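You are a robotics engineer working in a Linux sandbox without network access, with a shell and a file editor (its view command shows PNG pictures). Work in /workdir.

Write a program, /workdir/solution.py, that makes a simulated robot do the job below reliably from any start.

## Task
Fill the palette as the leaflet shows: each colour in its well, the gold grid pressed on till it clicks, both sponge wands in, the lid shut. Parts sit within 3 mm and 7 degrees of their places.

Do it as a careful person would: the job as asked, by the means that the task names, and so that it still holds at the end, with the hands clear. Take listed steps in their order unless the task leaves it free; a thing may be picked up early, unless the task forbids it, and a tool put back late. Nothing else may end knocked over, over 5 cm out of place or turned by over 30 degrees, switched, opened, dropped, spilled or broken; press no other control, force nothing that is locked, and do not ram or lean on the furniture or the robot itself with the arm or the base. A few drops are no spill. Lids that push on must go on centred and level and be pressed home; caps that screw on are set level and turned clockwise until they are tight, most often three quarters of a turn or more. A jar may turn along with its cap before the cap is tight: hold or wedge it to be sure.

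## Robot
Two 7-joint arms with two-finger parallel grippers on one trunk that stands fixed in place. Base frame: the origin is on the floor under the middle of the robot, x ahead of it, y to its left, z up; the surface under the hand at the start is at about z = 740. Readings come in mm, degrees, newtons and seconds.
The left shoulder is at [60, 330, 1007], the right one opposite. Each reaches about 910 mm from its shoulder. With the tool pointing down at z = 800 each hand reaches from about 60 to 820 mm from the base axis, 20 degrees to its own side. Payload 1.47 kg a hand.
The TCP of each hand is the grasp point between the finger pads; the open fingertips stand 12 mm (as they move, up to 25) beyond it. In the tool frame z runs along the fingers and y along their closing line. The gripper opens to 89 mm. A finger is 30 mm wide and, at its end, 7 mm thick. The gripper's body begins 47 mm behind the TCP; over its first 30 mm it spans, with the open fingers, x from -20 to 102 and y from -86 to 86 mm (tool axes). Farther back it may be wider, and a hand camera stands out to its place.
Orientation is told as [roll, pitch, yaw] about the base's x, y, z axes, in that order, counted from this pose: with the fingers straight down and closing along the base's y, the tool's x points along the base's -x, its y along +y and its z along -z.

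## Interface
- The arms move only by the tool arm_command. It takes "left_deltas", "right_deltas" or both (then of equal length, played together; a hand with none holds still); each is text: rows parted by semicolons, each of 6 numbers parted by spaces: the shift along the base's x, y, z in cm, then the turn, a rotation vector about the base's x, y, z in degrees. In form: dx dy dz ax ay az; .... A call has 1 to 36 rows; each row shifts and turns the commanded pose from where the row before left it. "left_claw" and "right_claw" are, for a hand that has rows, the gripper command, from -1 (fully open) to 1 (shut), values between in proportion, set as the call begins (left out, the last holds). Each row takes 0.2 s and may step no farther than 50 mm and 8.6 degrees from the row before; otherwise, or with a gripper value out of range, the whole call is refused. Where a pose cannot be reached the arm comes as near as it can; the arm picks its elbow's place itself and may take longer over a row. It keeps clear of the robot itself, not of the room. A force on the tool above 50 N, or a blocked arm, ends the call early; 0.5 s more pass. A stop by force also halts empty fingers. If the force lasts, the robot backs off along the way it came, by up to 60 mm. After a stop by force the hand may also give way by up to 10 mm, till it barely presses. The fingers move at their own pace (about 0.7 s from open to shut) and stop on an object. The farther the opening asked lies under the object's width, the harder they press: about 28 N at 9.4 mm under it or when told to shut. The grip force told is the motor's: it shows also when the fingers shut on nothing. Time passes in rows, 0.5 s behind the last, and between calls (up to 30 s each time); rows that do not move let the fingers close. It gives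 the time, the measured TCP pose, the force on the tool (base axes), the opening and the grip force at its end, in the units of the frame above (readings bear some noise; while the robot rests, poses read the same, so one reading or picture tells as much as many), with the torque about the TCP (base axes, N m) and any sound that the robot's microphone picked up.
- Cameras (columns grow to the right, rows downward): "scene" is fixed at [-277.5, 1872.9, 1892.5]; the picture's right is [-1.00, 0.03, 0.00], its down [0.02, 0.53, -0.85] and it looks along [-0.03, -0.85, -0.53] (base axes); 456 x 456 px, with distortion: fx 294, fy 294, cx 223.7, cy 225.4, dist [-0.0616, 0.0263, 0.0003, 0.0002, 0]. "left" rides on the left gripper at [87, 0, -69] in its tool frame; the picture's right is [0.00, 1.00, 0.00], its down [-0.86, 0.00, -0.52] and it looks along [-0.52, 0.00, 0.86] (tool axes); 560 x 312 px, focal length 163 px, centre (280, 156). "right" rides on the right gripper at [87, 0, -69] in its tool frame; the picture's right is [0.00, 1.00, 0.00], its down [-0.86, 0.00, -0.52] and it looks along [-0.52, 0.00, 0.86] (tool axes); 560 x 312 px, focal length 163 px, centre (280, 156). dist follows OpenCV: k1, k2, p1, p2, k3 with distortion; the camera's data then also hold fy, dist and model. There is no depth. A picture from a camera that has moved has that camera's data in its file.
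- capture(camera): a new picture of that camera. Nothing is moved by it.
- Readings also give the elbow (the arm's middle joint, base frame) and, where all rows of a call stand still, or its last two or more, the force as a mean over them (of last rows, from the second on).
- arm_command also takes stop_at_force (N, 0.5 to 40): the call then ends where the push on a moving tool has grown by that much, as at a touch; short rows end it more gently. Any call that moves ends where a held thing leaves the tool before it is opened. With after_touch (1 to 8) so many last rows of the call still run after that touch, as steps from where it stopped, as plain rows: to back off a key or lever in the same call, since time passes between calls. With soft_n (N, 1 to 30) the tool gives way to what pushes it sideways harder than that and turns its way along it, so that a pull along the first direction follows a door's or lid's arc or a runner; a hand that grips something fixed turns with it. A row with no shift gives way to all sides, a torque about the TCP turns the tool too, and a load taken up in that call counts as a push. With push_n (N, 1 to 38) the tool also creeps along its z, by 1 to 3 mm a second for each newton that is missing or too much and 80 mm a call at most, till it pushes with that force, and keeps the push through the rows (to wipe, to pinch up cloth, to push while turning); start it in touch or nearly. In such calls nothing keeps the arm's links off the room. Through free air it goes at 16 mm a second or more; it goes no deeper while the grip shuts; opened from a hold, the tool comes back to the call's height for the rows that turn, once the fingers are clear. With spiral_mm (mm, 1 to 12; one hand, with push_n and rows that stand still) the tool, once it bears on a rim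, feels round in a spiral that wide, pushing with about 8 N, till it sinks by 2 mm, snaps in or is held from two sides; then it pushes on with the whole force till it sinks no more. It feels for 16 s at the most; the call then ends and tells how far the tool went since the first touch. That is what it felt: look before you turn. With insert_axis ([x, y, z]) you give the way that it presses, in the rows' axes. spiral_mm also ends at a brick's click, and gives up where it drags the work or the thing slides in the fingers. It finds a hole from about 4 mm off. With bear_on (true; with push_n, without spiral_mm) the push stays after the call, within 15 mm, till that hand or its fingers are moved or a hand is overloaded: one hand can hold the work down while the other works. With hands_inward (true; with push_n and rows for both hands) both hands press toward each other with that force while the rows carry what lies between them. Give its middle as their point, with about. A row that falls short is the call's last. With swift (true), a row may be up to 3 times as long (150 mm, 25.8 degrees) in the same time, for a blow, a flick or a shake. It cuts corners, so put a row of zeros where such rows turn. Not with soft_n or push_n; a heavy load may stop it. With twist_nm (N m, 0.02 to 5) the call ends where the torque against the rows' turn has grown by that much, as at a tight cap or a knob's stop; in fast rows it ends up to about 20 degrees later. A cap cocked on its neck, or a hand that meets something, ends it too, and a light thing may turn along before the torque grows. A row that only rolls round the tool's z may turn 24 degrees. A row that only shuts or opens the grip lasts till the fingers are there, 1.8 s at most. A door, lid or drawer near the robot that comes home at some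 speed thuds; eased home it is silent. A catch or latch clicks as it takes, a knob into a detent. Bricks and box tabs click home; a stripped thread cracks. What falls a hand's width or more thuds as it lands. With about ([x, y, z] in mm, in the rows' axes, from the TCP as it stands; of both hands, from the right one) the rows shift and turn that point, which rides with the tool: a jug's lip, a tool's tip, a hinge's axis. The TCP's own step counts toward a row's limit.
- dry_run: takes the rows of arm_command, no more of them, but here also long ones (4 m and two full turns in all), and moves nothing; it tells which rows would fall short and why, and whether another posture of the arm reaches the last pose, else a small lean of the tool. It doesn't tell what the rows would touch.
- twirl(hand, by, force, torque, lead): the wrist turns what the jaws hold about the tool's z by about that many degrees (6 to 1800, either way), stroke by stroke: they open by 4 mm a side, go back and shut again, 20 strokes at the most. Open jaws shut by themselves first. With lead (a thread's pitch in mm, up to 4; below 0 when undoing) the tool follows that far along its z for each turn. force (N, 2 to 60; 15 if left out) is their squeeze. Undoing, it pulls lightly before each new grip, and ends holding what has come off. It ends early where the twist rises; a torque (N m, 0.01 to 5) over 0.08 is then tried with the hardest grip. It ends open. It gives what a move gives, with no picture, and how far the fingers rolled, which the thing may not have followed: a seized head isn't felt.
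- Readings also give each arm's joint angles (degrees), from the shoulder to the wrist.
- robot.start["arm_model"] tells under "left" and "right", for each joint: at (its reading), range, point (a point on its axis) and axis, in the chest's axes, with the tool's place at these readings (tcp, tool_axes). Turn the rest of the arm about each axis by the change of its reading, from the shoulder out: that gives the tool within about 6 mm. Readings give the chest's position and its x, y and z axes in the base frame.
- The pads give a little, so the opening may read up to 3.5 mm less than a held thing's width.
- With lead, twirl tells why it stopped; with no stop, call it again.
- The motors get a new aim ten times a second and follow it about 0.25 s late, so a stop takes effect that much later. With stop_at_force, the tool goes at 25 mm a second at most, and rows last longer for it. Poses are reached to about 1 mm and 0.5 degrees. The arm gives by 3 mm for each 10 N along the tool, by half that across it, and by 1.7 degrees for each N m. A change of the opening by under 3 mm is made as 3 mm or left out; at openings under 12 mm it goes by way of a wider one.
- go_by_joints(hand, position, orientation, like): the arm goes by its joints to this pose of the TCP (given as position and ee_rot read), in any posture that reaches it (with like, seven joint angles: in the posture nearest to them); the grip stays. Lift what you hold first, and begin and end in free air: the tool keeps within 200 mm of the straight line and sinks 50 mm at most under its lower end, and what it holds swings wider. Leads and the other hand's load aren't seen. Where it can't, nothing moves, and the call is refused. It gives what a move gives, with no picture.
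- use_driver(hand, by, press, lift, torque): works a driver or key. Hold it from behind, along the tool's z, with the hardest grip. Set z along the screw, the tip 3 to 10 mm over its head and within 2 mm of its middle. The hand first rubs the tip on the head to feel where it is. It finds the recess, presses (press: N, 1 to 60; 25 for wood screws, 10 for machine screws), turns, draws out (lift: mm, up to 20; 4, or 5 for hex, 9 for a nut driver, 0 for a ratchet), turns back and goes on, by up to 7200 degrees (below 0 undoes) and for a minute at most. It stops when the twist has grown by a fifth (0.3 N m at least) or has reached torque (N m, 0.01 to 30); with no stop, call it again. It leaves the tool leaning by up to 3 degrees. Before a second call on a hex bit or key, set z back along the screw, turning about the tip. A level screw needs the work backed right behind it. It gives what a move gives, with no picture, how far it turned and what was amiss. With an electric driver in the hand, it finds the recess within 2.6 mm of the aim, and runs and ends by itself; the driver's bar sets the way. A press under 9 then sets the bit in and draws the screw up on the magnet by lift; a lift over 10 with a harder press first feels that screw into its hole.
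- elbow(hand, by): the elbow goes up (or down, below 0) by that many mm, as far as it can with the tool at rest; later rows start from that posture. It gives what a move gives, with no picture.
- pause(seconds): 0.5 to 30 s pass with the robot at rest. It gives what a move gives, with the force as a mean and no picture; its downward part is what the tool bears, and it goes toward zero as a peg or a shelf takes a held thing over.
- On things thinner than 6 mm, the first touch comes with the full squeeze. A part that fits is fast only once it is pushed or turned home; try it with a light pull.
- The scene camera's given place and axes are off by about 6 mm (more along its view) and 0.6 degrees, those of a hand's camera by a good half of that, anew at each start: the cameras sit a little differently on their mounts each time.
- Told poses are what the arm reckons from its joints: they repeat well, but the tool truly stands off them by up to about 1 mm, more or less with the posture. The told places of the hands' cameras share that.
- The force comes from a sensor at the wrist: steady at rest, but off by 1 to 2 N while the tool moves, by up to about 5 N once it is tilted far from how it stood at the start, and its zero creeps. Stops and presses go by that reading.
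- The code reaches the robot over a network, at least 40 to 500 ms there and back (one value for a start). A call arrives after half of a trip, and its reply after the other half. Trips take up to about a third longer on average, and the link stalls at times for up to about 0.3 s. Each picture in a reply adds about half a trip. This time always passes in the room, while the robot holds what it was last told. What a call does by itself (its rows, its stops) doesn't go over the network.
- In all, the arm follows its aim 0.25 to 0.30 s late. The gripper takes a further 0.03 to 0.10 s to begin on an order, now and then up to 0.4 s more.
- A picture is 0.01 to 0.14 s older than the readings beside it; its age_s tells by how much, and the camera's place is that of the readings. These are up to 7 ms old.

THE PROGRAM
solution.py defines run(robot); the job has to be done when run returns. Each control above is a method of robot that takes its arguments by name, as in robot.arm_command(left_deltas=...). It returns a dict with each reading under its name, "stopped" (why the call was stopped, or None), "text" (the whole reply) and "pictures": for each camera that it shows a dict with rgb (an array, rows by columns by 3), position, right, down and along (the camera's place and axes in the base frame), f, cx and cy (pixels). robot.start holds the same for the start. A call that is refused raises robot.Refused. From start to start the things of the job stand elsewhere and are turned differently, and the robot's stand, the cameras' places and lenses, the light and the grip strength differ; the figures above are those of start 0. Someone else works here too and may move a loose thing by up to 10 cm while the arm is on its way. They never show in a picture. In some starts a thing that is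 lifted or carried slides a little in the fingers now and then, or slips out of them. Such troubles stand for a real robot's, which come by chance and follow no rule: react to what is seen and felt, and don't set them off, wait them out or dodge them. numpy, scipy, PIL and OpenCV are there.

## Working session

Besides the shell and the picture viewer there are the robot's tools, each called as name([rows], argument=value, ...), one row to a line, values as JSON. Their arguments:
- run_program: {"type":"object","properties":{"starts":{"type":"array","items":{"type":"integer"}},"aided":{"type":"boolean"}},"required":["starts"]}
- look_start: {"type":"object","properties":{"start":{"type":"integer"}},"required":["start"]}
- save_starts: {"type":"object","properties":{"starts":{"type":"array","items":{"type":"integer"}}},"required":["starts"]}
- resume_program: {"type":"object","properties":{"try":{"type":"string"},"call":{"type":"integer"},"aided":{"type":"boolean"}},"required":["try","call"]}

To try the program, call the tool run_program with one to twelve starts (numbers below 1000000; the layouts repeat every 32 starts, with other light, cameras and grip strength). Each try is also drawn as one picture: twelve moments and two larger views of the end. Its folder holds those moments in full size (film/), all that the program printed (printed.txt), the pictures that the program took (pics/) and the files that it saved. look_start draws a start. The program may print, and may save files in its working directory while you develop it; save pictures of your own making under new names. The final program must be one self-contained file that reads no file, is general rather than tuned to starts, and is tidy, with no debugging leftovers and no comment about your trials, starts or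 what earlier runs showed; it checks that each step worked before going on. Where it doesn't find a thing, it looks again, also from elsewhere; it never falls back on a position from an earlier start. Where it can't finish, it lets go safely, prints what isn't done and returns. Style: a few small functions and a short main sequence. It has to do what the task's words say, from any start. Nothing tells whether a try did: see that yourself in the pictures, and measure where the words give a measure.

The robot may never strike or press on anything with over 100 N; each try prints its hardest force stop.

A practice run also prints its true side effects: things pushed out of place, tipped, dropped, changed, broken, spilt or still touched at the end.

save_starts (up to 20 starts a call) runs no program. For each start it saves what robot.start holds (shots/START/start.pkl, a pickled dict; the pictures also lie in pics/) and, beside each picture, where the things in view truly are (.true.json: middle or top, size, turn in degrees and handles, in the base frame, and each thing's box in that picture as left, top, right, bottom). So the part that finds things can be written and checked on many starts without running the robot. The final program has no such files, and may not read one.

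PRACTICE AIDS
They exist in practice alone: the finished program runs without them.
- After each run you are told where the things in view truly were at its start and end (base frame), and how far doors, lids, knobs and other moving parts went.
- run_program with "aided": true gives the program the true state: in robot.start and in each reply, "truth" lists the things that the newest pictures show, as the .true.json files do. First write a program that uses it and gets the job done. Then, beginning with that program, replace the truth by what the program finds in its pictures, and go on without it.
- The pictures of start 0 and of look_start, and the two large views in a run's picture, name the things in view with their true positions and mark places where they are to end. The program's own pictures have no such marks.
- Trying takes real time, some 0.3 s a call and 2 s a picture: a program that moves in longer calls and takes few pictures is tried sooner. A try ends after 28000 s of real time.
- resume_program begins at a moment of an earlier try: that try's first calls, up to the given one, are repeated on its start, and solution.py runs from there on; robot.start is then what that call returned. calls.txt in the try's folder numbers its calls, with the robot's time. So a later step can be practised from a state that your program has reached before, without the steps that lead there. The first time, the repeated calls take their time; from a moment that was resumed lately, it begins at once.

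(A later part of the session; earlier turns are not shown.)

```bash
cd /workdir && cat src/p1_base.py src/p2*.py
```

```text
"""Fills an eye shadow palette: nine colour pans, the gold grid, two sponge wands, then the lid.

Lengths are in mm and angles in degrees. A pose of a hand is (x, y, z, yaw, lean about x,
lean about y); a place of a thing is (x, y, z of its top, yaw), and its lean if it has one.
The case's axes start on its top in the middle well, with x toward the hinge.
"""
import itertools
from contextlib import suppress
from functools import partial
from typing import NamedTuple

import cv2
import numpy as np
from scipy.ndimage import gaussian_filter1d
from scipy.optimize import least_squares
from scipy.spatial.transform import Rotation

DOWN = np.diag([-1.0, 1.0, -1.0])
SHOULDERS = {"left": np.array([60.0, 330.0, 1007.0]), "right": np.array([60.0, -330.0, 1007.0])}
TABLE = 740.0
CASE_TOP = TABLE + 12
PAN_HEIGHT = 8.0
PITCH = 38.0
OPEN = 89.0
HINGE = np.array([65.5, 0.0, 10.0])
LID_LENGTH = 165.0
LID_OPEN, LID_UPRIGHT = 112.0, 81.0


class Trouble(Exception):
    """A step went wrong and may be tried anew; the message says what."""


class Stuck(Exception):
    """The job can't be finished; the message says why."""


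# ---- Geometry and cameras ----

def turn(*vector):
    return Rotation.from_rotvec(vector, degrees=True).as_matrix()


def dot(first, second):
    return (first * second).sum(-1, keepdims=True)


def unit(vectors):
    return vectors / np.linalg.norm(vectors, axis=-1, keepdims=True)


def wrap(angle, period=360.0):
    return (angle + period / 2) % period - period / 2


def at(place, x=0.0, y=0.0, z=0.0):
    """The point that lies at x, y, z in the axes of a place."""
    return place[:3] + turn(0, 0, place[3]) @ (x, y, z)


def make_pose(point, yaw, lean=(0.0, 0.0)):
    return np.array([*point[:3], yaw, *lean[:2]], float)


def axes_of(pose):
    """The tool's axes at one pose or at many."""
    angles = np.reshape(pose, (-1, 6))[:, [4, 5, 3]]
    lean, yaw = (Rotation.from_rotvec(angles * part, degrees=True) for part in ((1, 1, 0), (0, 0, 1)))
    return ((lean * yaw).as_matrix() @ DOWN).reshape(*np.shape(pose)[:-1], 3, 3)


def tip_of(opening):
    """How far the fingertips stand beyond the TCP."""
    return np.interp(opening, (0, 8, 28, 36, 45, 60, 89), (24.7, 25.2, 25.4, 24.8, 24.0, 21.4, 12.9))


def hand_blocks(opening):
    """The hand as blocks (x from, to, y from, to, z from, to) in the tool's axes."""
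    half, tip = opening / 2, tip_of(opening)
    finger = [(-15, 15, half, half + width, tip - back, tip - front)
              for width, front, back in ((8, 0, 12), (12, 12, 38), (19, 38, 54), (32, 54, 62), (46, 62, 105))]
    mirrored = [(a, b, -d, -c, e, f) for a, b, c, d, e, f in finger]
    body = [(-25, 25, -53, 53, -85, -47), (-37, 37, -53, 53, -135, -85), (-55, -35, -17, 17, -120, -80),
            (20, 108, -17, 17, -100, -64), (-41, 41, -24, 24, -290, -135), (-24, 24, -41, 41, -290, -135)]
    return np.array(finger + mirrored + body, float)


class View:
    """A picture of a hand's camera, with the geometry to measure in it."""

    def __init__(self, picture, tcp, tool, opening, mount=np.zeros(6)):
        self.rgb = np.asarray(picture["rgb"], np.float32)
        self.told = np.array(picture["position"], float)
        self.told_axes = np.array([picture["right"], picture["down"], picture["along"]], float).T
        self.focal, self.middle = picture["f"], np.array([picture["cx"], picture["cy"]]) - 0.5
        self.tcp, self.tool, self.opening = tcp, tool, opening
        self.set_mount(mount)
        self.free = self.beside_hand()
        bench = self.bench_colour() + 8
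        self.tone, self.ceiling = np.log((self.rgb + 8) / bench), np.log(255 / bench)

    def set_mount(self, mount):
        """Corrects the camera's told place by a shift and a turn in its own axes."""
        self.eye = self.told + self.told_axes @ mount[:3]
        self.axes = self.told_axes @ turn(*mount[3:])

    def project(self, points):
        local = (points - self.eye) @ self.axes
        return self.middle + self.focal * local[..., :2] / np.maximum(local[..., 2:], 1e-3)

    def lift(self, pixels, height):
        """Where the rays through pixels meet a level plane."""
        flat = (np.asarray(pixels, float) - self.middle) / self.focal
        rays = np.concatenate([flat, np.ones_like(flat[..., :1])], -1) @ self.axes.T
        return self.eye + rays * (height - self.eye[2]) / np.minimum(rays[..., 2:], -1e-3)

    def beside_hand(self):
        """1 in the pixels that the hand does not hide, else 0."""
        free = np.ones(self.rgb.shape[:2], np.uint8)
        for block in hand_blocks(self.opening)[:11]:
            corners = np.array(list(itertools.product(*block.reshape(3, 2))))
            pixels = self.project(self.tcp + corners @ self.tool.T)
            cv2.fillConvexPoly(free, cv2.convexHull(pixels.round().astype(np.int32)), 0)
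        return free

    def rays(self):
        """For each pixel, the way from the camera to the bench."""
        return self.lift(np.stack(np.indices(self.free.shape)[::-1], -1), TABLE) - self.eye

    def blank(self, boxes):
        """Takes the pixels that show any of the boxes out of sight."""
        rays = self.rays()
        for middle, axes, half in boxes:
            faces = (middle - self.eye) @ axes + np.outer((-1, 1), half + 4)
            crossings = faces[:, None, None] / (rays @ axes + 1e-9)
            enter, leave = crossings.min(0).max(-1), crossings.max(0).min(-1)
            self.free[np.maximum(enter, 0) < np.minimum(leave, 1)] = 0

    def bench_colour(self):
        """The colour of the bare bench: the commonest tint among the lighter pixels that show it."""
        near = (self.free > 0) & (np.linalg.norm(self.rays(), axis=-1) < 2.2 * (self.eye[2] - TABLE) + 60)
        colours = self.rgb[::3, ::3][near[::3, ::3]]
        colours = colours[colours.sum(1) > 0.6 * np.percentile(colours.sum(1), 80)]
        logs = np.log(colours + 8)
        tints = logs - logs.mean(1, keepdims=True)
        apart = np.linalg.norm(tints - np.median(tints, 0), axis=1)
        return np.median(colours[apart <= np.median(apart)], 0)

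    def sample(self, points, marks=None):
        """The tones (log colour against the bench's) or other marks at a mesh of points, and which are in sight."""
        pixels = self.project(points).astype(np.float32)
        values = cv2.remap(self.tone if marks is None else np.float32(marks), pixels, None, cv2.INTER_LINEAR)
        seen = cv2.remap(self.free, pixels, None, cv2.INTER_NEAREST) > 0
        return values, seen & ((points - self.eye) @ self.axes[:, 2] > 5)

    def dazzled_at(self, points):
        """Whether all of a mesh of points is so bright that its colour is lost."""
        tones, seen = self.sample(points)
        return bool(np.all(seen & ((tones - self.ceiling).mean(-1) > -0.05)))


def mesh(place, half_x, half_y, step):
    """Level points round a place, x along the rows' count and y along the columns'."""
    x, y = np.meshgrid(np.arange(-half_x, half_x + step / 2, step), np.arange(-half_y, half_y + step / 2, step),
                       indexing="ij")
    return place[:3] + np.stack([x, y, 0 * x], -1) @ turn(0, 0, place[3]).T
# ---- Finding things in pictures ----

DARKNESS, GOLDNESS = np.full(3, -1 / 3), np.array([0.6, 0.4, -1.0])


def merged(views, marks, points):
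    """One map of the marks of several views, at a mesh of points. The nearest view counts most."""
    total, count = 0, 1e-9
    for view, own in zip(views, marks):
        values, seen = view.sample(points, own)
        weight = seen * (100 / np.linalg.norm(points - view.eye, axis=-1)) ** 4
        total, count = total + weight * values, count + weight
    return np.float32(total / count)


def best_match(marks, points, pattern, yaws, reach=132, allowed=True):
    """How well, and at which place, a pattern fits a map of marks best.

    The pattern is a function of x and y. It gives masks, each above 0 where the marks should be high.
    """
    step = np.linalg.norm(points[1, 0] - points[0, 0])
    best = (-np.inf, None)
    for yaw in yaws:
        local = mesh(np.array([0, 0, 0, -yaw]), reach, reach, step)
        fits = [cv2.filter2D(marks, -1, np.float32(mask / np.abs(mask).sum()), borderType=cv2.BORDER_CONSTANT)
                for mask in pattern(local[..., 0], local[..., 1])]
        fit = allowed * (np.min(fits, 0) + np.mean(fits, 0)) / 2
        if fit.max() > best[0]:
            best = (fit.max(), np.array([*points[np.unravel_index(fit.argmax(), fit.shape)], yaw]))
    return best


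def case_pattern(x, y):
    outside = np.maximum(np.abs(x + 16.5) - 77.5, np.abs(y) - 61)
    return [(outside < 0) - 1.0 * ((outside > 6) & (outside < 34))]


def spot_case(views):
    """Roughly where the black case's middle well is, or None."""
    points = mesh(np.array([540, 0, CASE_TOP, 0]), 360, 480, 3)
    dark = merged(views, [np.sign(view.tone @ DARKNESS - 0.65) for view in views], points)
    fit, place = best_match(dark, points, case_pattern, range(-20, 21, 4))
    return place if fit > 0.6 else None


# The pans' tones in the leaflet's order: row by row from the hinge, each row from left to right.
COLOURS = {"cream": (0.22, 0.16, 0.01), "yellow": (0.30, 0.12, -1.03), "orange": (0.25, -0.39, -1.03),
           "pink": (0.30, -0.16, -0.01), "red": (0.03, -1.10, -0.98), "brown": (-0.48, -0.83, -1.00),
           "green": (-0.78, -0.19, -0.69), "blue": (-0.95, -0.58, 0.03), "purple": (-0.35, -0.80, -0.14)}
SHADES = {**COLOURS, "bench": (0, 0, 0), "black": (-1.1, -1.12, -1.11), "gold": (0.1, -0.13, -0.76),
          "handle": (0.06, -0.56, -0.30)}


def unlikeness(tones, shade, ceiling):
    """How far tones are from a shade, seen directly or through the clear lid.

    Brightness counts little, and a channel at the camera's ceiling may truly be any higher.
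    """
    weights, sound = np.float32(np.eye(3) - 0.28), np.float32(tones < ceiling)
    shares, nearest = sound / np.maximum(sound.sum(-1, keepdims=True), 1), np.inf
    for veil in (0, 0.36, 0.52):
        misses = tones - np.float32(np.log((1 - veil) * np.exp(shade) + veil * np.array([0.84, 0.77, 0.76])))
        misses += (1 - sound) * np.maximum(dot(misses, shares) - misses, 0)
        nearest = np.minimum(nearest, np.linalg.norm(misses @ weights, axis=-1))
    return nearest


def likeness(view, name, dimmings=(0.0,)):
    """From -1 to 1: how much nearer a view's tones are to one shade, however dimmed, than to any other."""
    own = np.min([unlikeness(view.tone, np.subtract(SHADES[name], dim), view.ceiling) for dim in dimmings], 0)
    other = np.min([unlikeness(view.tone, shade, view.ceiling) for key, shade in SHADES.items() if key != name], 0)
    return (other - own) / np.maximum(other + own, 0.1)


def greyness(tones):
    """High on light grey things like a pan's back, low on dark and coloured ones."""
    return np.clip(tones.mean(-1) - np.ptp(tones, axis=-1), -0.5, 0.25)


def name_of(tone, ceiling):
    """The pan colour that a tone is, or None."""
    misses = {name: unlikeness(tone, shade, ceiling) for name, shade in {**COLOURS, None: (0, 0, 0)}.items()}
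    name = min(misses, key=misses.get)
    return name if misses[name] < 0.15 else None


def in_local(place, points):
    return (points[..., :3] - place[:3]) @ turn(0, 0, place[3])


def on_bench(case, point):
    """Whether a point is in the working space between the bench's edge, the wall, the bottles and the leaflet."""
    x, y, _ = np.moveaxis(in_local(case, point), -1, 0)
    return (x > -255) & (x < 215) & (y > -410) & (y < 345)


def fit_pan(view, guess, colour):
    """The place of a pan of this colour that covers the guessed point, or None."""
    points = mesh(np.array([*guess[:3], 0]), 32, 32, 0.5)
    tones, seen = view.sample(points)
    offsets = (points - guess[:3]) @ (1, 1j, 0)
    core, ring = seen & (np.abs(offsets) < 6), seen & (np.abs(np.abs(offsets) - 22) < 2)
    if not (core.any() and ring.any()):
        return None
    tints = np.exp(tones) - np.exp(tones).mean(-1, keepdims=True)
    inside, outside = np.median(tints[core], 0), np.median(tints[ring], 0)
    if np.linalg.norm(inside) <= 1.2 * np.linalg.norm(outside):
        return None
    cover = (tints - outside) @ (inside - outside) / np.sum((inside - outside) ** 2)
    patches = cv2.connectedComponents(np.uint8(cv2.GaussianBlur(cover, (0, 0), 1) > 0.5))[1]
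    patch = (patches == np.median(patches[core])) & (patches > 0)
    if not 500 < patch.sum() / 4 < 900 or seen[patch].mean() < 0.97:
        return None
    middle = offsets[patch].mean()
    if abs(middle) > 7 or name_of(np.median(tones[np.abs(offsets - middle) < 7], 0), view.ceiling) != colour:
        return None
    spokes = offsets[patch] - middle
    oblong, square = (np.sum(spokes ** power) / np.sum(np.abs(spokes) ** power) for power in (2, 4))
    if abs(oblong) > 0.16 or abs(square) < 0.2:
        return None
    return np.array([guess[0] + middle.real, guess[1] + middle.imag, guess[2], np.angle(-square, deg=True) / 4])


def find_pans(view, case, colours=COLOURS, height=TABLE + PAN_HEIGHT):
    """The pans that a view shows whole, by colour."""
    smooth, found = cv2.GaussianBlur(view.tone, (0, 0), 0.8), {}
    bare = unlikeness(smooth, (0, 0, 0), view.ceiling)
    for colour in colours:
        alike = view.free & (unlikeness(smooth, COLOURS[colour], view.ceiling) < np.minimum(bare, 0.16))
        alike = cv2.morphologyEx(alike, cv2.MORPH_OPEN, np.ones((3, 3)))
        _, _, sizes, middles = cv2.connectedComponentsWithStats(alike)
        for index in np.argsort(-sizes[1:, cv2.CC_STAT_AREA]) + 1:
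            guess = view.lift(middles[index], height)
            if on_bench(case, guess) and np.linalg.norm(guess - view.eye) < 480:
                place = fit_pan(view, guess, colour)
                if place is not None:
                    found[colour] = place
                    break
    return found


def calibrate(views, sightings):
    """Finds how the camera really sits on its hand, from pans that several of its views show."""
    names = sorted({colour for found in sightings for colour in found})
    pixels = [{colour: view.project(place[:3]) for colour, place in found.items()}
              for view, found in zip(views, sightings)]

    def misses(unknowns):
        spots = dict(zip(names, unknowns[6:].reshape(-1, 2)))
        result = [unknowns[:3] / 12, unknowns[3:6] / 1.5]
        for view, found in zip(views, pixels):
            view.set_mount(unknowns[:6])
            result += [view.project(np.r_[spots[colour], TABLE + PAN_HEIGHT]) - found[colour] for colour in found]
        return np.concatenate(result)

    spots = [np.median([found[colour][:2] for found in sightings if colour in found], 0) for colour in names]
    mount = least_squares(misses, np.r_[np.zeros(6), np.ravel(spots)], loss="cauchy", f_scale=0.5).x[:6]
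    for view in views:
        view.set_mount(mount)
    return mount


def edge_marks(x, y, z=0.0, sides="+x -x +y -y"):
    """Points along some sides of a level rectangle, each with its outward direction."""
    marks = []
    for side in sides.split():
        sign, spans = float(side[0] + "1"), (x, y) if side[1] == "x" else (y, x)
        for run in np.arange(spans[1][0] + 4, spans[1][1] - 3.9, 3.0):
            mark = np.array([[spans[0][int(sign > 0)], run, z], [sign, 0, 0]])
            marks.append((mark if side[1] == "x" else mark[:, [1, 0, 2]]).ravel())
    return np.array(marks)


WELLS = [(x, y) for x in (PITCH, 0, -PITCH) for y in (PITCH, 0, -PITCH)]
CASE_EDGES = np.vstack([edge_marks((-56, 61), (-61.1, 61.1), 0, "+y -y"), edge_marks((-91, -61), (-61, 61), 8, "+y -y")]
                       + [edge_marks((-56, 60.9), span, 0, "+x") for span in ((-62, -44), (-33, 33), (44, 62))])
OPENING_EDGES = edge_marks((-15.2, 15.2), (-15.2, 15.2)) * (1, 1, 1, -1, -1, 1)
GRID_EDGES = np.vstack([edge_marks((-61, 61), (-61, 61))] + [OPENING_EDGES + (*well, 0, 0, 0, 0) for well in WELLS])


def edge_shifts(view, pose, edges, quality, span):
    """How far out a view shows each edge mark of a thing at a pose, and how that changes with the pose."""
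    axes, offsets = axes_of(pose) @ DOWN, np.arange(-span, span + 0.1, 0.25)
    arms, normals = edges[:, :3] @ axes.T, edges[:, 3:] @ axes.T
    rays = pose[:3] + arms - view.eye
    tones, seen = view.sample(pose[:3] + arms[:, None] + normals[:, None] * offsets[:, None])
    fall = -gaussian_filter1d(np.exp(tones) @ quality, 2, axis=1, order=1, mode="nearest")
    peak = np.maximum(fall - 0.6 * fall.max(1, keepdims=True), 1e-9)
    shifts = np.where(fall.max(1) > 0.006, peak @ offsets / peak.sum(1), 50)
    pulls = normals - axes[:, 2] * dot(normals, rays) / dot(axes[:, 2], rays)
    usable = seen.all(1) & (dot(normals, rays)[:, 0] > 0)
    return shifts[usable], np.c_[pulls, np.radians(np.cross(arms, pulls))[:, [2, 0, 1]]][usable]


def fit_edges(views, place, edges, quality, level=True):
    """Refines a place by those of a thing's top edges that stand against what lies behind it, or gives None.

    The quality weighs red, green and blue so that it is higher on the thing. For a thing that need not be level,
    the height is fitted too and the lean is added to the place.
    """
    pose, free = make_pose(place, place[3]), [0, 1, 3] if level else list(range(6))
    for span in (5.0, 5.0, 2.5) if level else (8.0, 6.0, 5.0, 4.0, 2.5):
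        shifts, rates = map(np.concatenate, zip(*(edge_shifts(view, pose, edges, quality, span) for view in views)))
        rates, change = rates[:, free], np.zeros(len(free))
        for scale in (4, 2, 1, 0.6, 0.6):
            weighted = rates.T / (1 + ((shifts - rates @ change) / scale) ** 2)
            change = np.linalg.solve(weighted @ rates + 0.01 * np.eye(len(free)), weighted @ shifts)
        pose[free] += change
    agreed = np.abs(shifts - rates @ change) < 1.2
    firm = np.linalg.eigvalsh(rates[agreed].T @ rates[agreed])[0] > 2.5
    return pose[:free[-1] + 1] if firm and agreed.mean() > 0.55 else None


def grid_pattern(x, y):
    outside = np.maximum(np.abs(x), np.abs(y)) - 61
    hole = np.maximum(np.abs(wrap(x, PITCH)), np.abs(wrap(y, PITCH)))
    return [(outside < 0) * ((hole > 15) - 1.0 * (hole < 10)) - 0.5 * ((outside > 8) & (outside < 16))]


def find_grid(views, case, height=TABLE + 8):
    """The place of the gold grid if it lies level, or None."""
    points = mesh(np.array([*at(case, -20, -30)[:2], height - 3, 0]), 270, 400, 2.5)
    gold = merged(views, [np.sign(view.tone @ GOLDNESS - 0.3) for view in views], points)
    fit, place = best_match(gold, points, grid_pattern, range(0, 90, 4))
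    if fit < 0.3:
        return None
    place[2] = height
    nearest = sorted(views, key=lambda view: np.linalg.norm(view.eye - place[:3]))[:3]
    return fit_edges(nearest, place, GRID_EDGES, GOLDNESS)


def oblong_pattern(half_x, half_y):
    """A pattern with one mask for each side of a rectangle: a band inside it against a band outside."""
    def pattern(x, y):
        sides = ((x, y, half_x, half_y), (-x, y, half_x, half_y), (y, x, half_y, half_x), (-y, x, half_y, half_x))
        for out, run, half, span in sides:
            inner, outer = ((np.abs(run) < span - 1) & (out > low) & (out < high)
                            for low, high in ((max(half - 7.5, 1 - half), half - 1), (half + 0.5, half + 3.5)))
            yield inner / inner.sum() - outer / outer.sum()
    return pattern


def sweep(views, marks, near, allowed, pattern, reach, yaws, least, rise=2):
    """The place round a point where a pattern fits best, at whichever height the views agree on it, or None."""
    meshes = (mesh(np.array([*near[:2], height, 0]), reach + 120, reach + 120, rise / 2)
              for height in np.arange(TABLE + 4, TABLE + 31, rise))
    fit, place = max((best_match(merged(views, marks, points), points, pattern, yaws, reach, allowed(points))
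                      for points in meshes), key=lambda match: match[0])
    return place if fit > least else None


def face_cover(views, marks, faces):
    """For places of a pan's face (x, y, z of its middle, yaw, pitch): the marks that it covers in the views."""
    axes = Rotation.from_euler("yz", faces[:, [4, 3]], degrees=True).as_matrix()
    points = faces[:, None, :3] + mesh(np.zeros(4), 11, 11, 5.5).reshape(-1, 3)[:, :2] @ axes[..., 1:].swapaxes(1, 2)
    cover = 0
    for view, own in zip(views, marks):
        values, seen = view.sample(points, own)
        rays = view.eye - faces[:, :3]
        cover += (values * seen).mean(1) * (200 * np.maximum(dot(axes[..., 0], rays), 0) / dot(rays, rays))[:, 0]
    return cover


def fit_face(views, marks, guess):
    """The cover and the place of the steep face that fits the marks round a guessed point best."""
    x, y = guess[:2, None] + np.arange(-15, 16, 5)
    faces = np.array(list(itertools.product(x, y, TABLE + np.arange(12, 34, 7), range(0, 360, 20), (0, -20, -40))))
    steps = np.array(list(itertools.product((-1, 0, 1), repeat=5))) * (2.5, 2.5, 3, 10, 10)
    for scale in (1, 1, 0.5, 0.5, 0.25):
        cover = face_cover(views, marks, faces)
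        face = faces[cover.argmax()]
        faces = face + scale * steps
    return cover.max(), face


def find_upright(views, colour, case, allowed, least):
    """The place of a pan that stands or leans on its edge, with x the way that its colour faces, or None."""
    marks = [cv2.morphologyEx(np.clip(3 * likeness(view, colour, (0.0, 0.7)), -1, 1), cv2.MORPH_OPEN, np.ones((3, 3)))
             for view in views]
    points = mesh(np.array([*at(case, -20, -30)[:2], TABLE + 20, 0]), 270, 400, 2.5)
    shown = sum(np.float32(merged([view], [own], points) > 0) for view, own in zip(views, marks))
    shown = cv2.GaussianBlur(shown, (0, 0), 2.5) * allowed(points)
    guesses = points[(shown == cv2.dilate(shown, np.ones((15, 15)))) & (shown > 0.6)]
    cover, face = max((fit_face(views, marks, guess) for guess in guesses), key=lambda fit: fit[0], default=(0, None))
    return np.array([*at(face, -PAN_HEIGHT / 2, 0, 14), face[3]]) if cover > least else None


def pinkness(tones):
    """About 1 on a wand's handle and 0 on grey, white and gold things."""
    return np.clip(np.exp(tones) @ (1.0, -1.9, 0.9) / 0.65, 0, 1)


def fit_wand(view, guess):
    """The place of the wand whose handle passes the guessed point, with its axis as the place's z, or None."""
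    points = mesh(np.array([*guess[:3], 0]), 46, 46, 0.5)
    tones, seen = view.sample(points)
    offsets, pink = (points - guess[:3]) @ (1, 1j, 0), cv2.GaussianBlur(np.float32(pinkness(tones)), (0, 0), 1)
    best = np.where(np.abs(offsets) < 5, pink, 0)
    patches = cv2.connectedComponents(np.uint8(pink > 0.5 * best.max()))[1]
    patch = patches == patches.flat[best.argmax()]
    middle = offsets[patch].mean()
    heading = np.exp(0.5j * np.angle(np.sum((offsets[patch] - middle) ** 2)))
    spokes = (offsets[patch] - middle) / heading
    length, width = 12 ** 0.5 * spokes.real.std(), 12 ** 0.5 * spokes.imag.std()
    if best.max() < 0.3 or not (47 < length < 62 and width < 12) or seen[patch].mean() < 0.97:
        return None
    slant = (guess[:3] - view.eye) @ (1, 1j, 0) / heading / (view.eye[2] - guess[2])
    middle -= (2.5 * slant.real + 1j * slant.imag) * heading
    return np.array([guess[0] + middle.real, guess[1] + middle.imag, guess[2], np.angle(heading, deg=True)])


def find_wands(view, case, height=TABLE + 15):
    alike = view.free & (unlikeness(cv2.GaussianBlur(view.tone, (0, 0), 0.6), SHADES["handle"], view.ceiling) < 0.16)
    _, _, sizes, middles = cv2.connectedComponentsWithStats(alike)
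    found = []
    for guess in view.lift(middles[1:][sizes[1:, cv2.CC_STAT_AREA] > 12], height):
        place = fit_wand(view, guess) if on_bench(case, guess) and np.linalg.norm(guess - view.eye) < 420 else None
        if place is not None and all(np.linalg.norm(place[:2] - other[:2]) > 4 for other in found):
            found.append(place)
    return found


def find_leaflet(views, case):
    """The middle of the leaflet's foot, where the bench meets its white paper."""
    best = (-np.inf, None)
    for yaw in case[3] + np.arange(-8, 9, 2):
        points = mesh(np.array([*at(case, 230, 0, -12), yaw]), 50, 140, 2)
        rise = 0
        for view in views:
            tones, seen = view.sample(points)
            rise += np.clip(gaussian_filter1d(tones[..., 0], 1.5, axis=0, order=1), -0.05, 0.05) * (seen & seen[::-1])
        rise = rise.mean(1)
        if rise.max() > best[0]:
            best = (rise.max(), np.array([*points[rise.argmax(), 70], yaw]))
    return best[1]


def colour_ends(view, point, direction, half_width):
    """How far from a point, in a direction, the coloured face under it ends. None if it is not coloured."""
    runs, across = np.arange(-9, 9.1, 0.25), np.linspace(-half_width, half_width, 9)
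    tones, _ = view.sample(point + runs[:, None, None] * direction + across[:, None] * view.tool[:, 1])
    tints = (np.exp(tones) - np.exp(tones).mean(-1, keepdims=True)).mean(1)
    inside = tints[:12].mean(0)
    if np.linalg.norm(inside) < 0.03:
        return None
    fall = -gaussian_filter1d(tints @ inside, 2, order=1, mode="nearest")
    peak = np.maximum(fall - 0.6 * fall.max(), 1e-12)
    return peak @ runs / peak.sum()


def lid_edge(case, angle, y=0.0):
    return at(case, *HINGE + turn(0, angle, 0) @ (-LID_LENGTH, y, 0))


def lid_angle(view, case):
    """How far the lid stands open, by the thin gold tab in the middle of its edge. None if that is not in sight."""
    angles, across = np.arange(60, 125, 0.5), np.arange(-42, 43, 4)
    tones, seen = view.sample(np.array([[lid_edge(case, angle, y) for y in across] for angle in angles]))
    gold = np.clip(tones @ GOLDNESS, 0, 0.7)
    tab, rim = ((gold * seen)[:, part].sum(1) / (seen[:, part].sum(1) + 1)
                for part in (abs(across) < 20, abs(across) > 24))
    fit = gaussian_filter1d(tab - rim, 1.5) - gaussian_filter1d(tab - rim, 10, mode="nearest")
    return angles[fit.argmax()] if fit.max() > 0.1 else None
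```

```bash
cd /workdir && cat src/p3_move.py src/p4_parts.py
```

```text
# ---- Moving the arms ----

def posture(side, poses):
    """With the elbow up: the arm's stretch, the slack left in its last joint, and its wrist's bend down and place."""
    tool = axes_of(poses)
    fingers = tool[..., 2]
    wrist = poses[..., :3] - 247 * fingers - SHOULDERS[side]
    forearm = wrist
    for _ in range(3):
        offset = unit(forearm - fingers * dot(forearm, fingers))
        offset = offset * np.sign(dot(offset, wrist))
        line = wrist - 76 * offset
        span = np.linalg.norm(line, axis=-1, keepdims=True)
        bend = np.arccos(np.clip((span ** 2 + 351 ** 2 - 298 ** 2) / (702 * span), -1, 1)) + 0.22
        up = unit(np.array([0, 0, 1]) - line * line[..., 2:] / span ** 2)
        forearm = np.cos(bend) * line / span - np.sin(bend) * up
    roll = np.degrees(np.arctan2(dot(np.cross(tool[..., 0], offset), fingers), dot(tool[..., 0], offset)))[..., 0]
    guess = poses[..., 3] - middle_yaw(side, poses)
    crook = np.degrees(np.arcsin(-dot(fingers, np.sin(bend) * line / span + np.cos(bend) * up)))[..., 0]
    return span[..., 0], 180 - np.abs(guess + wrap(roll - guess)), crook, SHOULDERS[side] + line


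def within_reach(side, poses, least_slack=8.0):
    span, slack, crook, _ = posture(side, poses)
    return (span < 642) & (span > 190) & (slack > least_slack) & (crook > -15)


def middle_yaw(side, points):
    """The yaw at which the last joint is in the middle of its range."""
    away = points[..., :2] - SHOULDERS[side][:2]
    return np.degrees(np.arctan2(away[..., 1], away[..., 0])) + (180 if side == "left" else -180)


def for_arm(side, pose):
    """The same pose, its yaw counted so that the last joint is inside its range."""
    middle = middle_yaw(side, pose)
    return make_pose(pose, middle + wrap(pose[3] - middle), pose[4:])


def elbow_up(side, pose):
    """Rough joint angles at a pose with the fingers down."""
    sign, middle = 1 if side == "left" else -1, middle_yaw(side, pose)
    return np.array([180 - sign * middle, 10, 0, 110, 0, 60, sign * (pose[3] - middle)])


def between(start, goal, stride=40.0):
    """Poses from behind the start to the goal, each a short row from the last."""
    change = goal - start
    count = max(np.linalg.norm(change[:3]) / stride, (abs(change[3]) + np.linalg.norm(change[4:])) / 8, 1)
    return np.linspace(start, goal, int(np.ceil(count)) + 1)[1:]


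def along(poses, stride=40.0):
    return np.concatenate([between(a, b, stride) for a, b in zip(poses, poses[1:])])


def block(place, x, y, z, axes=None):
    """A box as (middle, axes, half sizes), from its spans in the axes of a place."""
    axes = turn(0, 0, place[3]) @ (np.eye(3) if axes is None else axes)
    spans = np.array([x, y, z], float)
    return place[:3] + axes @ spans.mean(1), axes, np.ptp(spans, axis=1) / 2


def gaps(poses, parts, boxes):
    """The least gap at each pose between the hand's blocks and the boxes, by separating axes."""
    poses = np.atleast_2d(poses)
    middles, frames, halves = (np.array(column) for column in zip(*boxes))
    tool = axes_of(poses)
    ours, theirs = np.broadcast_arrays(tool.swapaxes(1, 2)[:, None], frames.swapaxes(1, 2)[None])
    crossed = unit(np.cross(ours[:, :, :, None], theirs[:, :, None]).reshape(*ours.shape[:2], 9, 3) + 1e-9)
    lines = np.concatenate([ours, theirs, crossed], 2)
    in_tool = lines @ tool[:, None]
    spans = parts.reshape(-1, 3, 2)
    apart = in_tool @ spans.mean(2).T + lines @ (poses[:, None, :3] - middles)[..., None]
    widths = np.abs(in_tool) @ np.ptp(spans, axis=2).T / 2 + np.abs(lines @ frames) @ halves[..., None]
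    return (np.abs(apart) - widths).max(2).min((1, 2))


def wrist_gaps(side, poses, boxes):
    """The least gap at each pose between the wrist, taken as a ball, and the boxes."""
    wrist = posture(side, poses)[3]
    outside = [np.maximum(np.abs((wrist - middle) @ axes) - half, 0) for middle, axes, half in boxes]
    return np.linalg.norm(outside, axis=-1).min(0) - 56


class Arm:
    """The joints of an arm, to foresee where its elbow goes."""

    def __init__(self, start, side):
        model, chest = start["arm_model"][side], np.array(start["chest axes"]).T
        self.zero, self.ranges = np.array(model["at"]), np.array(model["range"])
        self.points = np.array([*model["point"], model["tcp"]]) @ chest.T + start["chest position"]
        self.lines = unit(np.array(model["axis"]) @ chest.T)
        self.tool = chest @ np.array(model["tool_axes"]).T
        self.elbow_bound = -np.inf

    def forward(self, joints):
        """A point and the direction of each joint's axis, the TCP as the last point, and the tool's axes."""
        points, lines, tool = self.points.copy(), self.lines.copy(), self.tool
        swings = Rotation.from_rotvec(self.lines * (joints - self.zero)[:, None], degrees=True).as_matrix()
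        for index in reversed(range(7)):
            points[index:] = points[index] + (points[index:] - points[index]) @ swings[index].T
            lines[index:], tool = lines[index:] @ swings[index].T, swings[index] @ tool
        return points, lines, tool

    def solve(self, joints, pose, third=None):
        """The joints at a pose nearby, reached with the least motion or with a given angle of the third."""
        goal = axes_of(pose)
        for _ in range(3 if third is None else 14):
            points, lines, tool = self.forward(joints)
            rates = np.vstack([np.cross(lines, points[7] - points[:7]).T, lines.T])
            miss = np.r_[pose[:3] - points[7], Rotation.from_matrix(goal @ tool.T).as_rotvec()]
            if third is not None:
                rates = np.vstack([rates, np.eye(7)[2]])
                miss = np.r_[miss, np.clip(np.radians(third - joints[2]), -0.2, 0.2)]
            joints = joints + np.degrees(np.clip(np.linalg.lstsq(rates, miss, rcond=None)[0], -0.5, 0.5))
        return joints

    def good_for(self, joints, poses):
        """Through how many of the poses the joints stay in their ranges and the elbow up and off the wall."""
        for count, pose in enumerate(poses):
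            joints = self.solve(joints, pose)
            inside = np.all((joints > self.ranges[:, 0] + 3) & (joints < self.ranges[:, 1] - 3))
            if not inside or abs(joints[2]) > 50 or self.forward(joints)[0][3, 1] < self.elbow_bound:
                return count
        return len(poses)


class Hand:
    """One arm with its gripper and camera."""

    def __init__(self, robot, side):
        self.robot, self.side, self.reply = robot, side, robot.start
        self.arm = Arm(robot.start, side)
        self.mount = np.zeros(6)
        self.load = None
        self.sounds = ""
        self.aim = self.pose()

    def read(self, name):
        return np.array(self.reply[f"{self.side}_{name}"], float)

    def opening(self):
        return float(self.read("grip_width"))

    def tool(self):
        return Rotation.from_euler("xyz", self.read("ee_rot"), degrees=True).as_matrix() @ DOWN

    def pose(self):
        """The measured pose, its yaw counted on through whole turns as the last joint tells."""
        point, tool = self.read("position"), self.tool()
        sideways = np.cross((0, 0, -1), tool[:, 2])
        lean = unit(sideways + 1e-12) * np.degrees(np.arcsin(np.linalg.norm(sideways)))
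        level = turn(*-lean) @ tool
        guess = middle_yaw(self.side, point) + (1 if self.side == "left" else -1) * self.read("joint angles")[6]
        return make_pose(point, guess + wrap(np.degrees(np.arctan2(-level[0, 1], level[1, 1])) - guess), lean)

    def holds(self):
        """Whether the fingers have a load, and it keeps them apart."""
        return self.load is not None and self.opening() > self.load[0].least_width

    def blocks(self, opening=None):
        return hand_blocks(self.opening() if opening is None else opening)

    def room(self, poses, boxes, opening=None):
        """The least gap at each pose between the boxes and the hand with its load, opened as now or as given."""
        room = gaps(poses, np.vstack([self.blocks(), self.blocks(opening)]), boxes)
        room = np.minimum(room, wrist_gaps(self.side, poses, boxes))
        if self.load is None:
            return room
        part, grip = self.load
        twist, blocks = part.load(grip)
        return np.minimum(room, gaps(np.add(poses, (0, 0, 0, twist, 0, 0)), blocks, boxes))

    def rows(self, poses):
        poses = np.array([self.aim, *poses])
        axes = axes_of(poses)
        turns = Rotation.from_matrix(axes[1:] @ axes[:-1].swapaxes(1, 2)).as_rotvec(degrees=True)
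        rows = np.hstack([np.diff(poses[:, :3], axis=0) / 10, turns])
        return {f"{self.side}_deltas": "; ".join(" ".join(f"{value:.4f}" for value in row) for row in rows)}

    def play(self, poses, opening=None, **options):
        """One call of the arm. Tells whether it was stopped."""
        if opening is not None:
            options[f"{self.side}_claw"] = float(np.clip(1 - opening / 44.5, -1, 1))
        try:
            self.reply = self.robot.arm_command(**self.rows(poses), **options)
        except self.robot.Refused as refusal:
            raise Trouble(f"a move of the {self.side} hand was refused: {refusal}") from refusal
        self.sounds += str(self.reply.get("heard", ""))
        miss = self.pose() - poses[-1]
        arrived = not self.reply["stopped"] and np.abs(miss).max() < 2.5
        self.aim = poses[-1] + 0.25 * miss if arrived else self.pose()
        return bool(self.reply["stopped"])

    def follow(self, goals, opening=None, stride=40.0):
        """Goes through the goals in straight lines, and on again where the arm fell short."""
        poses = list(along([self.aim, *goals], stride))
        setbacks = 0
        while poses:
            part, poses = poses[:34], poses[34:]
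            if self.play([*part, part[-1]], opening):
                raise Trouble(f"the {self.side} hand was {self.reply['stopped'].split(';')[0]}")
            if self.load and not self.holds():
                raise Trouble(f"the {self.load[0].name} has slipped out")
            if np.abs(self.aim - part[-1]).max() > 2.5:
                setbacks += 1
                if setbacks > 3:
                    raise Trouble(f"the {self.side} hand fell short of a pose")
                nearest = np.argmin([np.linalg.norm(pose - self.aim) for pose in part])
                poses = [*between(self.aim, part[nearest], stride), *part[nearest + 1:], *poses]

    def settle(self, goal):
        """Goes to a pose nearby as exactly as the arm can."""
        self.follow([goal], stride=12.0)
        for _ in range(2):
            miss = goal - self.pose()
            if np.abs(miss[:4]).max() > 0.45:
                self.play([self.aim + miss] * 2)

    def touch(self, goal, force=3.0):
        """Creeps down toward the goal. Tells whether something was touched first; the hand then rests on it."""
        stride = max(1.5, np.linalg.norm((goal - self.aim)[:3]) / 35)
        touched = self.play(between(self.aim, goal, stride), stop_at_force=force)
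        if touched:
            self.play([self.aim - (0, 0, 1.2, 0, 0, 0)])
        return touched

    def draw_back(self, distance):
        """Backs off along the fingers."""
        self.follow([self.aim - (*distance * self.tool()[:, 2], 0, 0, 0)], stride=12.0)

    def grip(self, opening):
        self.play([self.aim] * 3, opening)
        return self.opening()

    def good_for(self, poses):
        return self.arm.good_for(self.read("joint angles"), poses)

    def swivel(self, poses):
        """Swings the elbow, with the tool at rest in free air, to suit the poses that come next."""
        rough = elbow_up(self.side, self.aim) if np.linalg.norm(self.aim[4:]) < 10 else self.read("joint angles")
        postures = [self.arm.solve(rough, self.aim, third) for third in (0, -12, 12, -25, 25, -40, 40)]
        joints = max(postures, key=lambda joints: self.arm.good_for(joints, [self.aim, *poses]))
        try:
            self.reply = self.robot.go_by_joints(hand=self.side, position=self.read("position").tolist(),
                                                 orientation=self.read("ee_rot").tolist(), like=joints.tolist())
        except self.robot.Refused:
            return
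        self.aim = self.pose()

    def prepare(self, goals):
        """Swings the elbow beforehand if it would come to an end on the way through the goals."""
        poses = along([self.aim, *goals], 15.0)
        if self.good_for(poses) < len(poses):
            self.swivel(poses)

    def view_of(self, reply):
        return View(reply["pictures"][self.side], self.read("position"), self.tool(), self.opening(), self.mount)

    def look(self):
        return self.view_of(self.robot.capture(camera=self.side))
# ---- The parts ----

HOVER, CLEARANCE = 34.0, 15.0
FLAT, ASKEW, FACE_DOWN, UPRIGHT = "flat", "askew", "face down", "upright"


class Grip(NamedTuple):
    """A way to hold a part: where it sits in the tool's axes, the tool's yaw against the part's,
    the tool's lean about its closing line (tilt) and across it (roll), and how awkward all this is."""
    anchor: np.ndarray
    twist: float
    tilt: float = 0.0
    roll: float = 0.0
    cost: float = 0.0

    def pose(self, side, place, rise=0.0):
        """The hand's pose at the part's place, or drawn back from there till it is so much higher."""
        upright = turn(0, 0, place[3] + self.twist)
        lean = upright @ (self.roll, self.tilt, 0) + np.r_[place[4:], 0, 0, 0][:3]
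        pose = make_pose(place, place[3] + self.twist, lean)
        pose[:3] += upright @ (rise * np.tan(np.radians(self.tilt)), 0, rise) - axes_of(pose) @ self.anchor
        return for_arm(side, pose)


def at_fingertips(width, depth, tilt=0.0, aside=4.0):
    """Where a point sits in the tool's axes when the fingertips' lowest edge is at a depth under it."""
    return np.array([-15 * np.sign(tilt), 0, tip_of(width)]) + turn(0, -tilt, 0) @ (aside * np.sign(tilt), 0, -depth)


class Part:
    """A loose part. Its place is None while it is held or lost.

    Its home is given in the case's axes, and so is the lowest level to which the fingertips may bring it there.
    Each kind tells its spans and symmetry; the tool's yaws to take it and to seat it (twists, seat_twists);
    the fingers' openings (approach, squeeze, width, release); its height when laid out (found_at);
    how far over its home it may be let go (seat_play), and how far off that it may seem to sit (leeway).
    """
    centred_axes = [1]

    def __init__(self, name, home, lowest=-2.0):
        self.name, self.home, self.lowest = name, home, lowest
        self.place, self.lie, self.seated = None, FLAT, False
        self.lost_at, self.searches = None, 0
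        self.least_width = (self.squeeze + self.width) / 2

    def lose(self, near):
        self.place, self.seated, self.lost_at, self.searches = None, False, near[:3], 0

    def found(self, place, lie=FLAT):
        """Takes note of a place whose height was measured. Tells whether there is one."""
        if place is not None:
            self.lie = lie
            bench_height = TABLE - self.spans[2][0]
            level = place[2] < bench_height + 2.5 and np.linalg.norm(place[4:]) < 2
            self.place = np.array([*place[:2], bench_height, place[3]]) if level else place
            if lie == FLAT and not level:
                self.lie = ASKEW
        return place is not None

    def goal(self, case, back=0.0):
        x, y, z, yaw = self.home
        return np.array([*at(case, x - back, y, z), case[3] + yaw])

    def is_near(self, place, other, distance, angle):
        turned = abs(wrap(place[3] - other[3], self.symmetry))
        return np.linalg.norm(place[:2] - other[:2]) < distance and turned < angle

    def is_home(self, case, place):
        goal = self.goal(case)
        return self.is_near(place, goal, self.leeway, 7) and abs(place[2] - goal[2]) < 4.5

    def fills(self, opening):
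        """Whether fingers that were told to squeeze have the part between them."""
        return self.least_width < opening < self.width + 2.5

    def load(self, grip):
        """The held part as a block in the tool's axes, once these are turned by the yaw given with it."""
        corners = np.array(list(itertools.product(*self.spans))) @ turn(0, grip.tilt, 0) @ DOWN
        corners += turn(0, 0, self.twists[0]) @ grip.anchor
        return self.twists[0], np.stack([corners.min(0), corners.max(0)], 1).reshape(1, 6)

    def seen_held(self, view, anchor):
        """Where a view shows the held part in the tool's axes. None if it has slid far."""
        return anchor


class Pan(Part):
    symmetry, twists, seat_twists = 90, (0, 90, 180, 270), (0,)
    squeeze, width, release = 20.0, 28.0, 32.0
    found_at, seat_play, leeway = TABLE + PAN_HEIGHT, 3.0, 4.0
    STEEP = 60

    def __init__(self, colour, well):
        super().__init__(f"{colour} pan", (*well, 4, 0))
        self.colour = colour

    @property
    def spans(self):
        return (-14, 14), (-14, 14), (-28 if self.lie == UPRIGHT else -PAN_HEIGHT, 0)

    @property
    def approach(self):
        return 38.0 if self.lie == ASKEW else 44.0

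    def grips(self):
        if self.lie == UPRIGHT:
            return [Grip(at_fingertips(self.width, 14.0), twist) for twist in (0, 180)]
        steep = [Grip(at_fingertips(self.width, 6.8, self.STEEP, 5.0), twist, self.STEEP) for twist in self.twists]
        plain = [Grip(at_fingertips(self.width, 6.0 if tilt else 5.8, tilt), twist + skew, tilt,
                      cost=abs(tilt) + 2 * abs(skew))
                 for tilt in (0, 15, -15, 25, -25, 35, -35, 45) for skew in (0, 12, -12) for twist in self.twists]
        return plain + steep * (self.lie == FACE_DOWN)

    def seen_in(self, view, case, height):
        """The pan's place in a view. Where the camera is dazzled by its face, that is the place already known."""
        found = list(find_pans(view, case, [self.colour], height).values())
        return found or [self.place] * (self.place is not None and view.dazzled_at(mesh(self.place, 10, 10, 2)))

    def seen_held(self, view, anchor):
        shift = colour_ends(view, view.tcp + view.tool @ (anchor + (13, 0, 0)), view.tool[:, 0], 8)
        return None if shift is None or abs(shift) > 2.8 else anchor + (shift - np.clip(shift / 2, -0.6, 0.6), 0, 0)

    def search(self, views, near, allowed):
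        marks = [likeness(view, self.colour) for view in views]
        return self.found(sweep(views, marks, near, allowed, oblong_pattern(13.5, 13.5), 23, range(0, 90, 6), 0.25))

    def search_back(self, views, near, allowed):
        marks = [greyness(view.tone) for view in views]
        place = sweep(views, marks, near, allowed, oblong_pattern(14, 14), 23, range(0, 90, 6), 0.1)
        return self.found(place, FACE_DOWN)


class Grid(Part):
    """Held by a crossing of its bars, with a finger in each of two openings that meet there."""
    spans, symmetry, twists, seat_twists = ((-61, 61), (-61, 61), (-8, 0)), 90, (45, 135, 225, 315), (45, 135, 225, 315)
    approach, squeeze, width, release = 46.7, 32.0, 40.7, 46.7
    found_at, seat_play, leeway = TABLE + 8, 2.0, 4.5
    centred_axes = [0, 1]

    def grips(self):
        crossing = at_fingertips(self.width, 5.3)
        return [Grip(crossing + (0, side, 0), twist) for side in (-26.9, 26.9) for twist in self.twists]

    def seen_in(self, view, case, height):
        place = find_grid([view], case, height)
        return [] if place is None else [place]

    def search(self, views, near, allowed):
        marks = [likeness(view, "gold") for view in views]
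        place = sweep(views, marks, near, allowed, grid_pattern, 110, range(0, 90, 3), 0.2, 4)
        return place is not None and self.found(fit_edges(views, place, GRID_EDGES, GOLDNESS, level=False))


class Wand(Part):
    spans, symmetry, twists, seat_twists = ((-44, 44), (-4, 4), (-4.5, 4)), 180, (0, 180), (0, 180)
    squeeze, width, release = 0.0, 5.8, 10.0
    found_at, seat_play, leeway = TABLE + 15, 12.0, 3.5

    @property
    def approach(self):
        return 16.0 if self.lie == ASKEW else 28.0

    def grips(self):
        leans = [(0, roll) for roll in (0, 12, -12, 24, -24, 34, -34)] + [(tilt, 0) for tilt in (20, -20, 35, -35)]
        ways = [(*lean, depth, 0) for lean in leans for depth in (3.8, 2.2)]
        if self.lie == ASKEW:
            ways += [(tilt, 0, 3.8, shift) for tilt in (0, 20, -20, 35, -35) for shift in range(-24, 25, 6) if shift]
        return [Grip(at_fingertips(self.width, depth + 3 * bool(tilt), tilt) + turn(0, -tilt, 0) @ (shift, 0, 0),
                     twist, tilt, roll, cost=abs(tilt) + abs(roll) + abs(shift) + 5 * (3.8 - depth))
                for tilt, roll, depth, shift in ways for twist in self.twists]

    def seen_in(self, view, case, height):
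        return find_wands(view, case, height)

    def seen_held(self, view, anchor):
        shift = colour_ends(view, view.tcp + view.tool @ (anchor + (27.4, 0, -2.5)), view.tool[:, 0], 1.5)
        return None if shift is None or abs(shift) > 6 else anchor + (shift - np.clip(shift / 2, -0.8, 0.8), 0, 0)

    def search(self, views, near, allowed):
        marks = [likeness(view, "handle") for view in views]
        return self.found(sweep(views, marks, near, allowed, oblong_pattern(27.4, 3), 33, range(0, 180, 4), 0.2))
```

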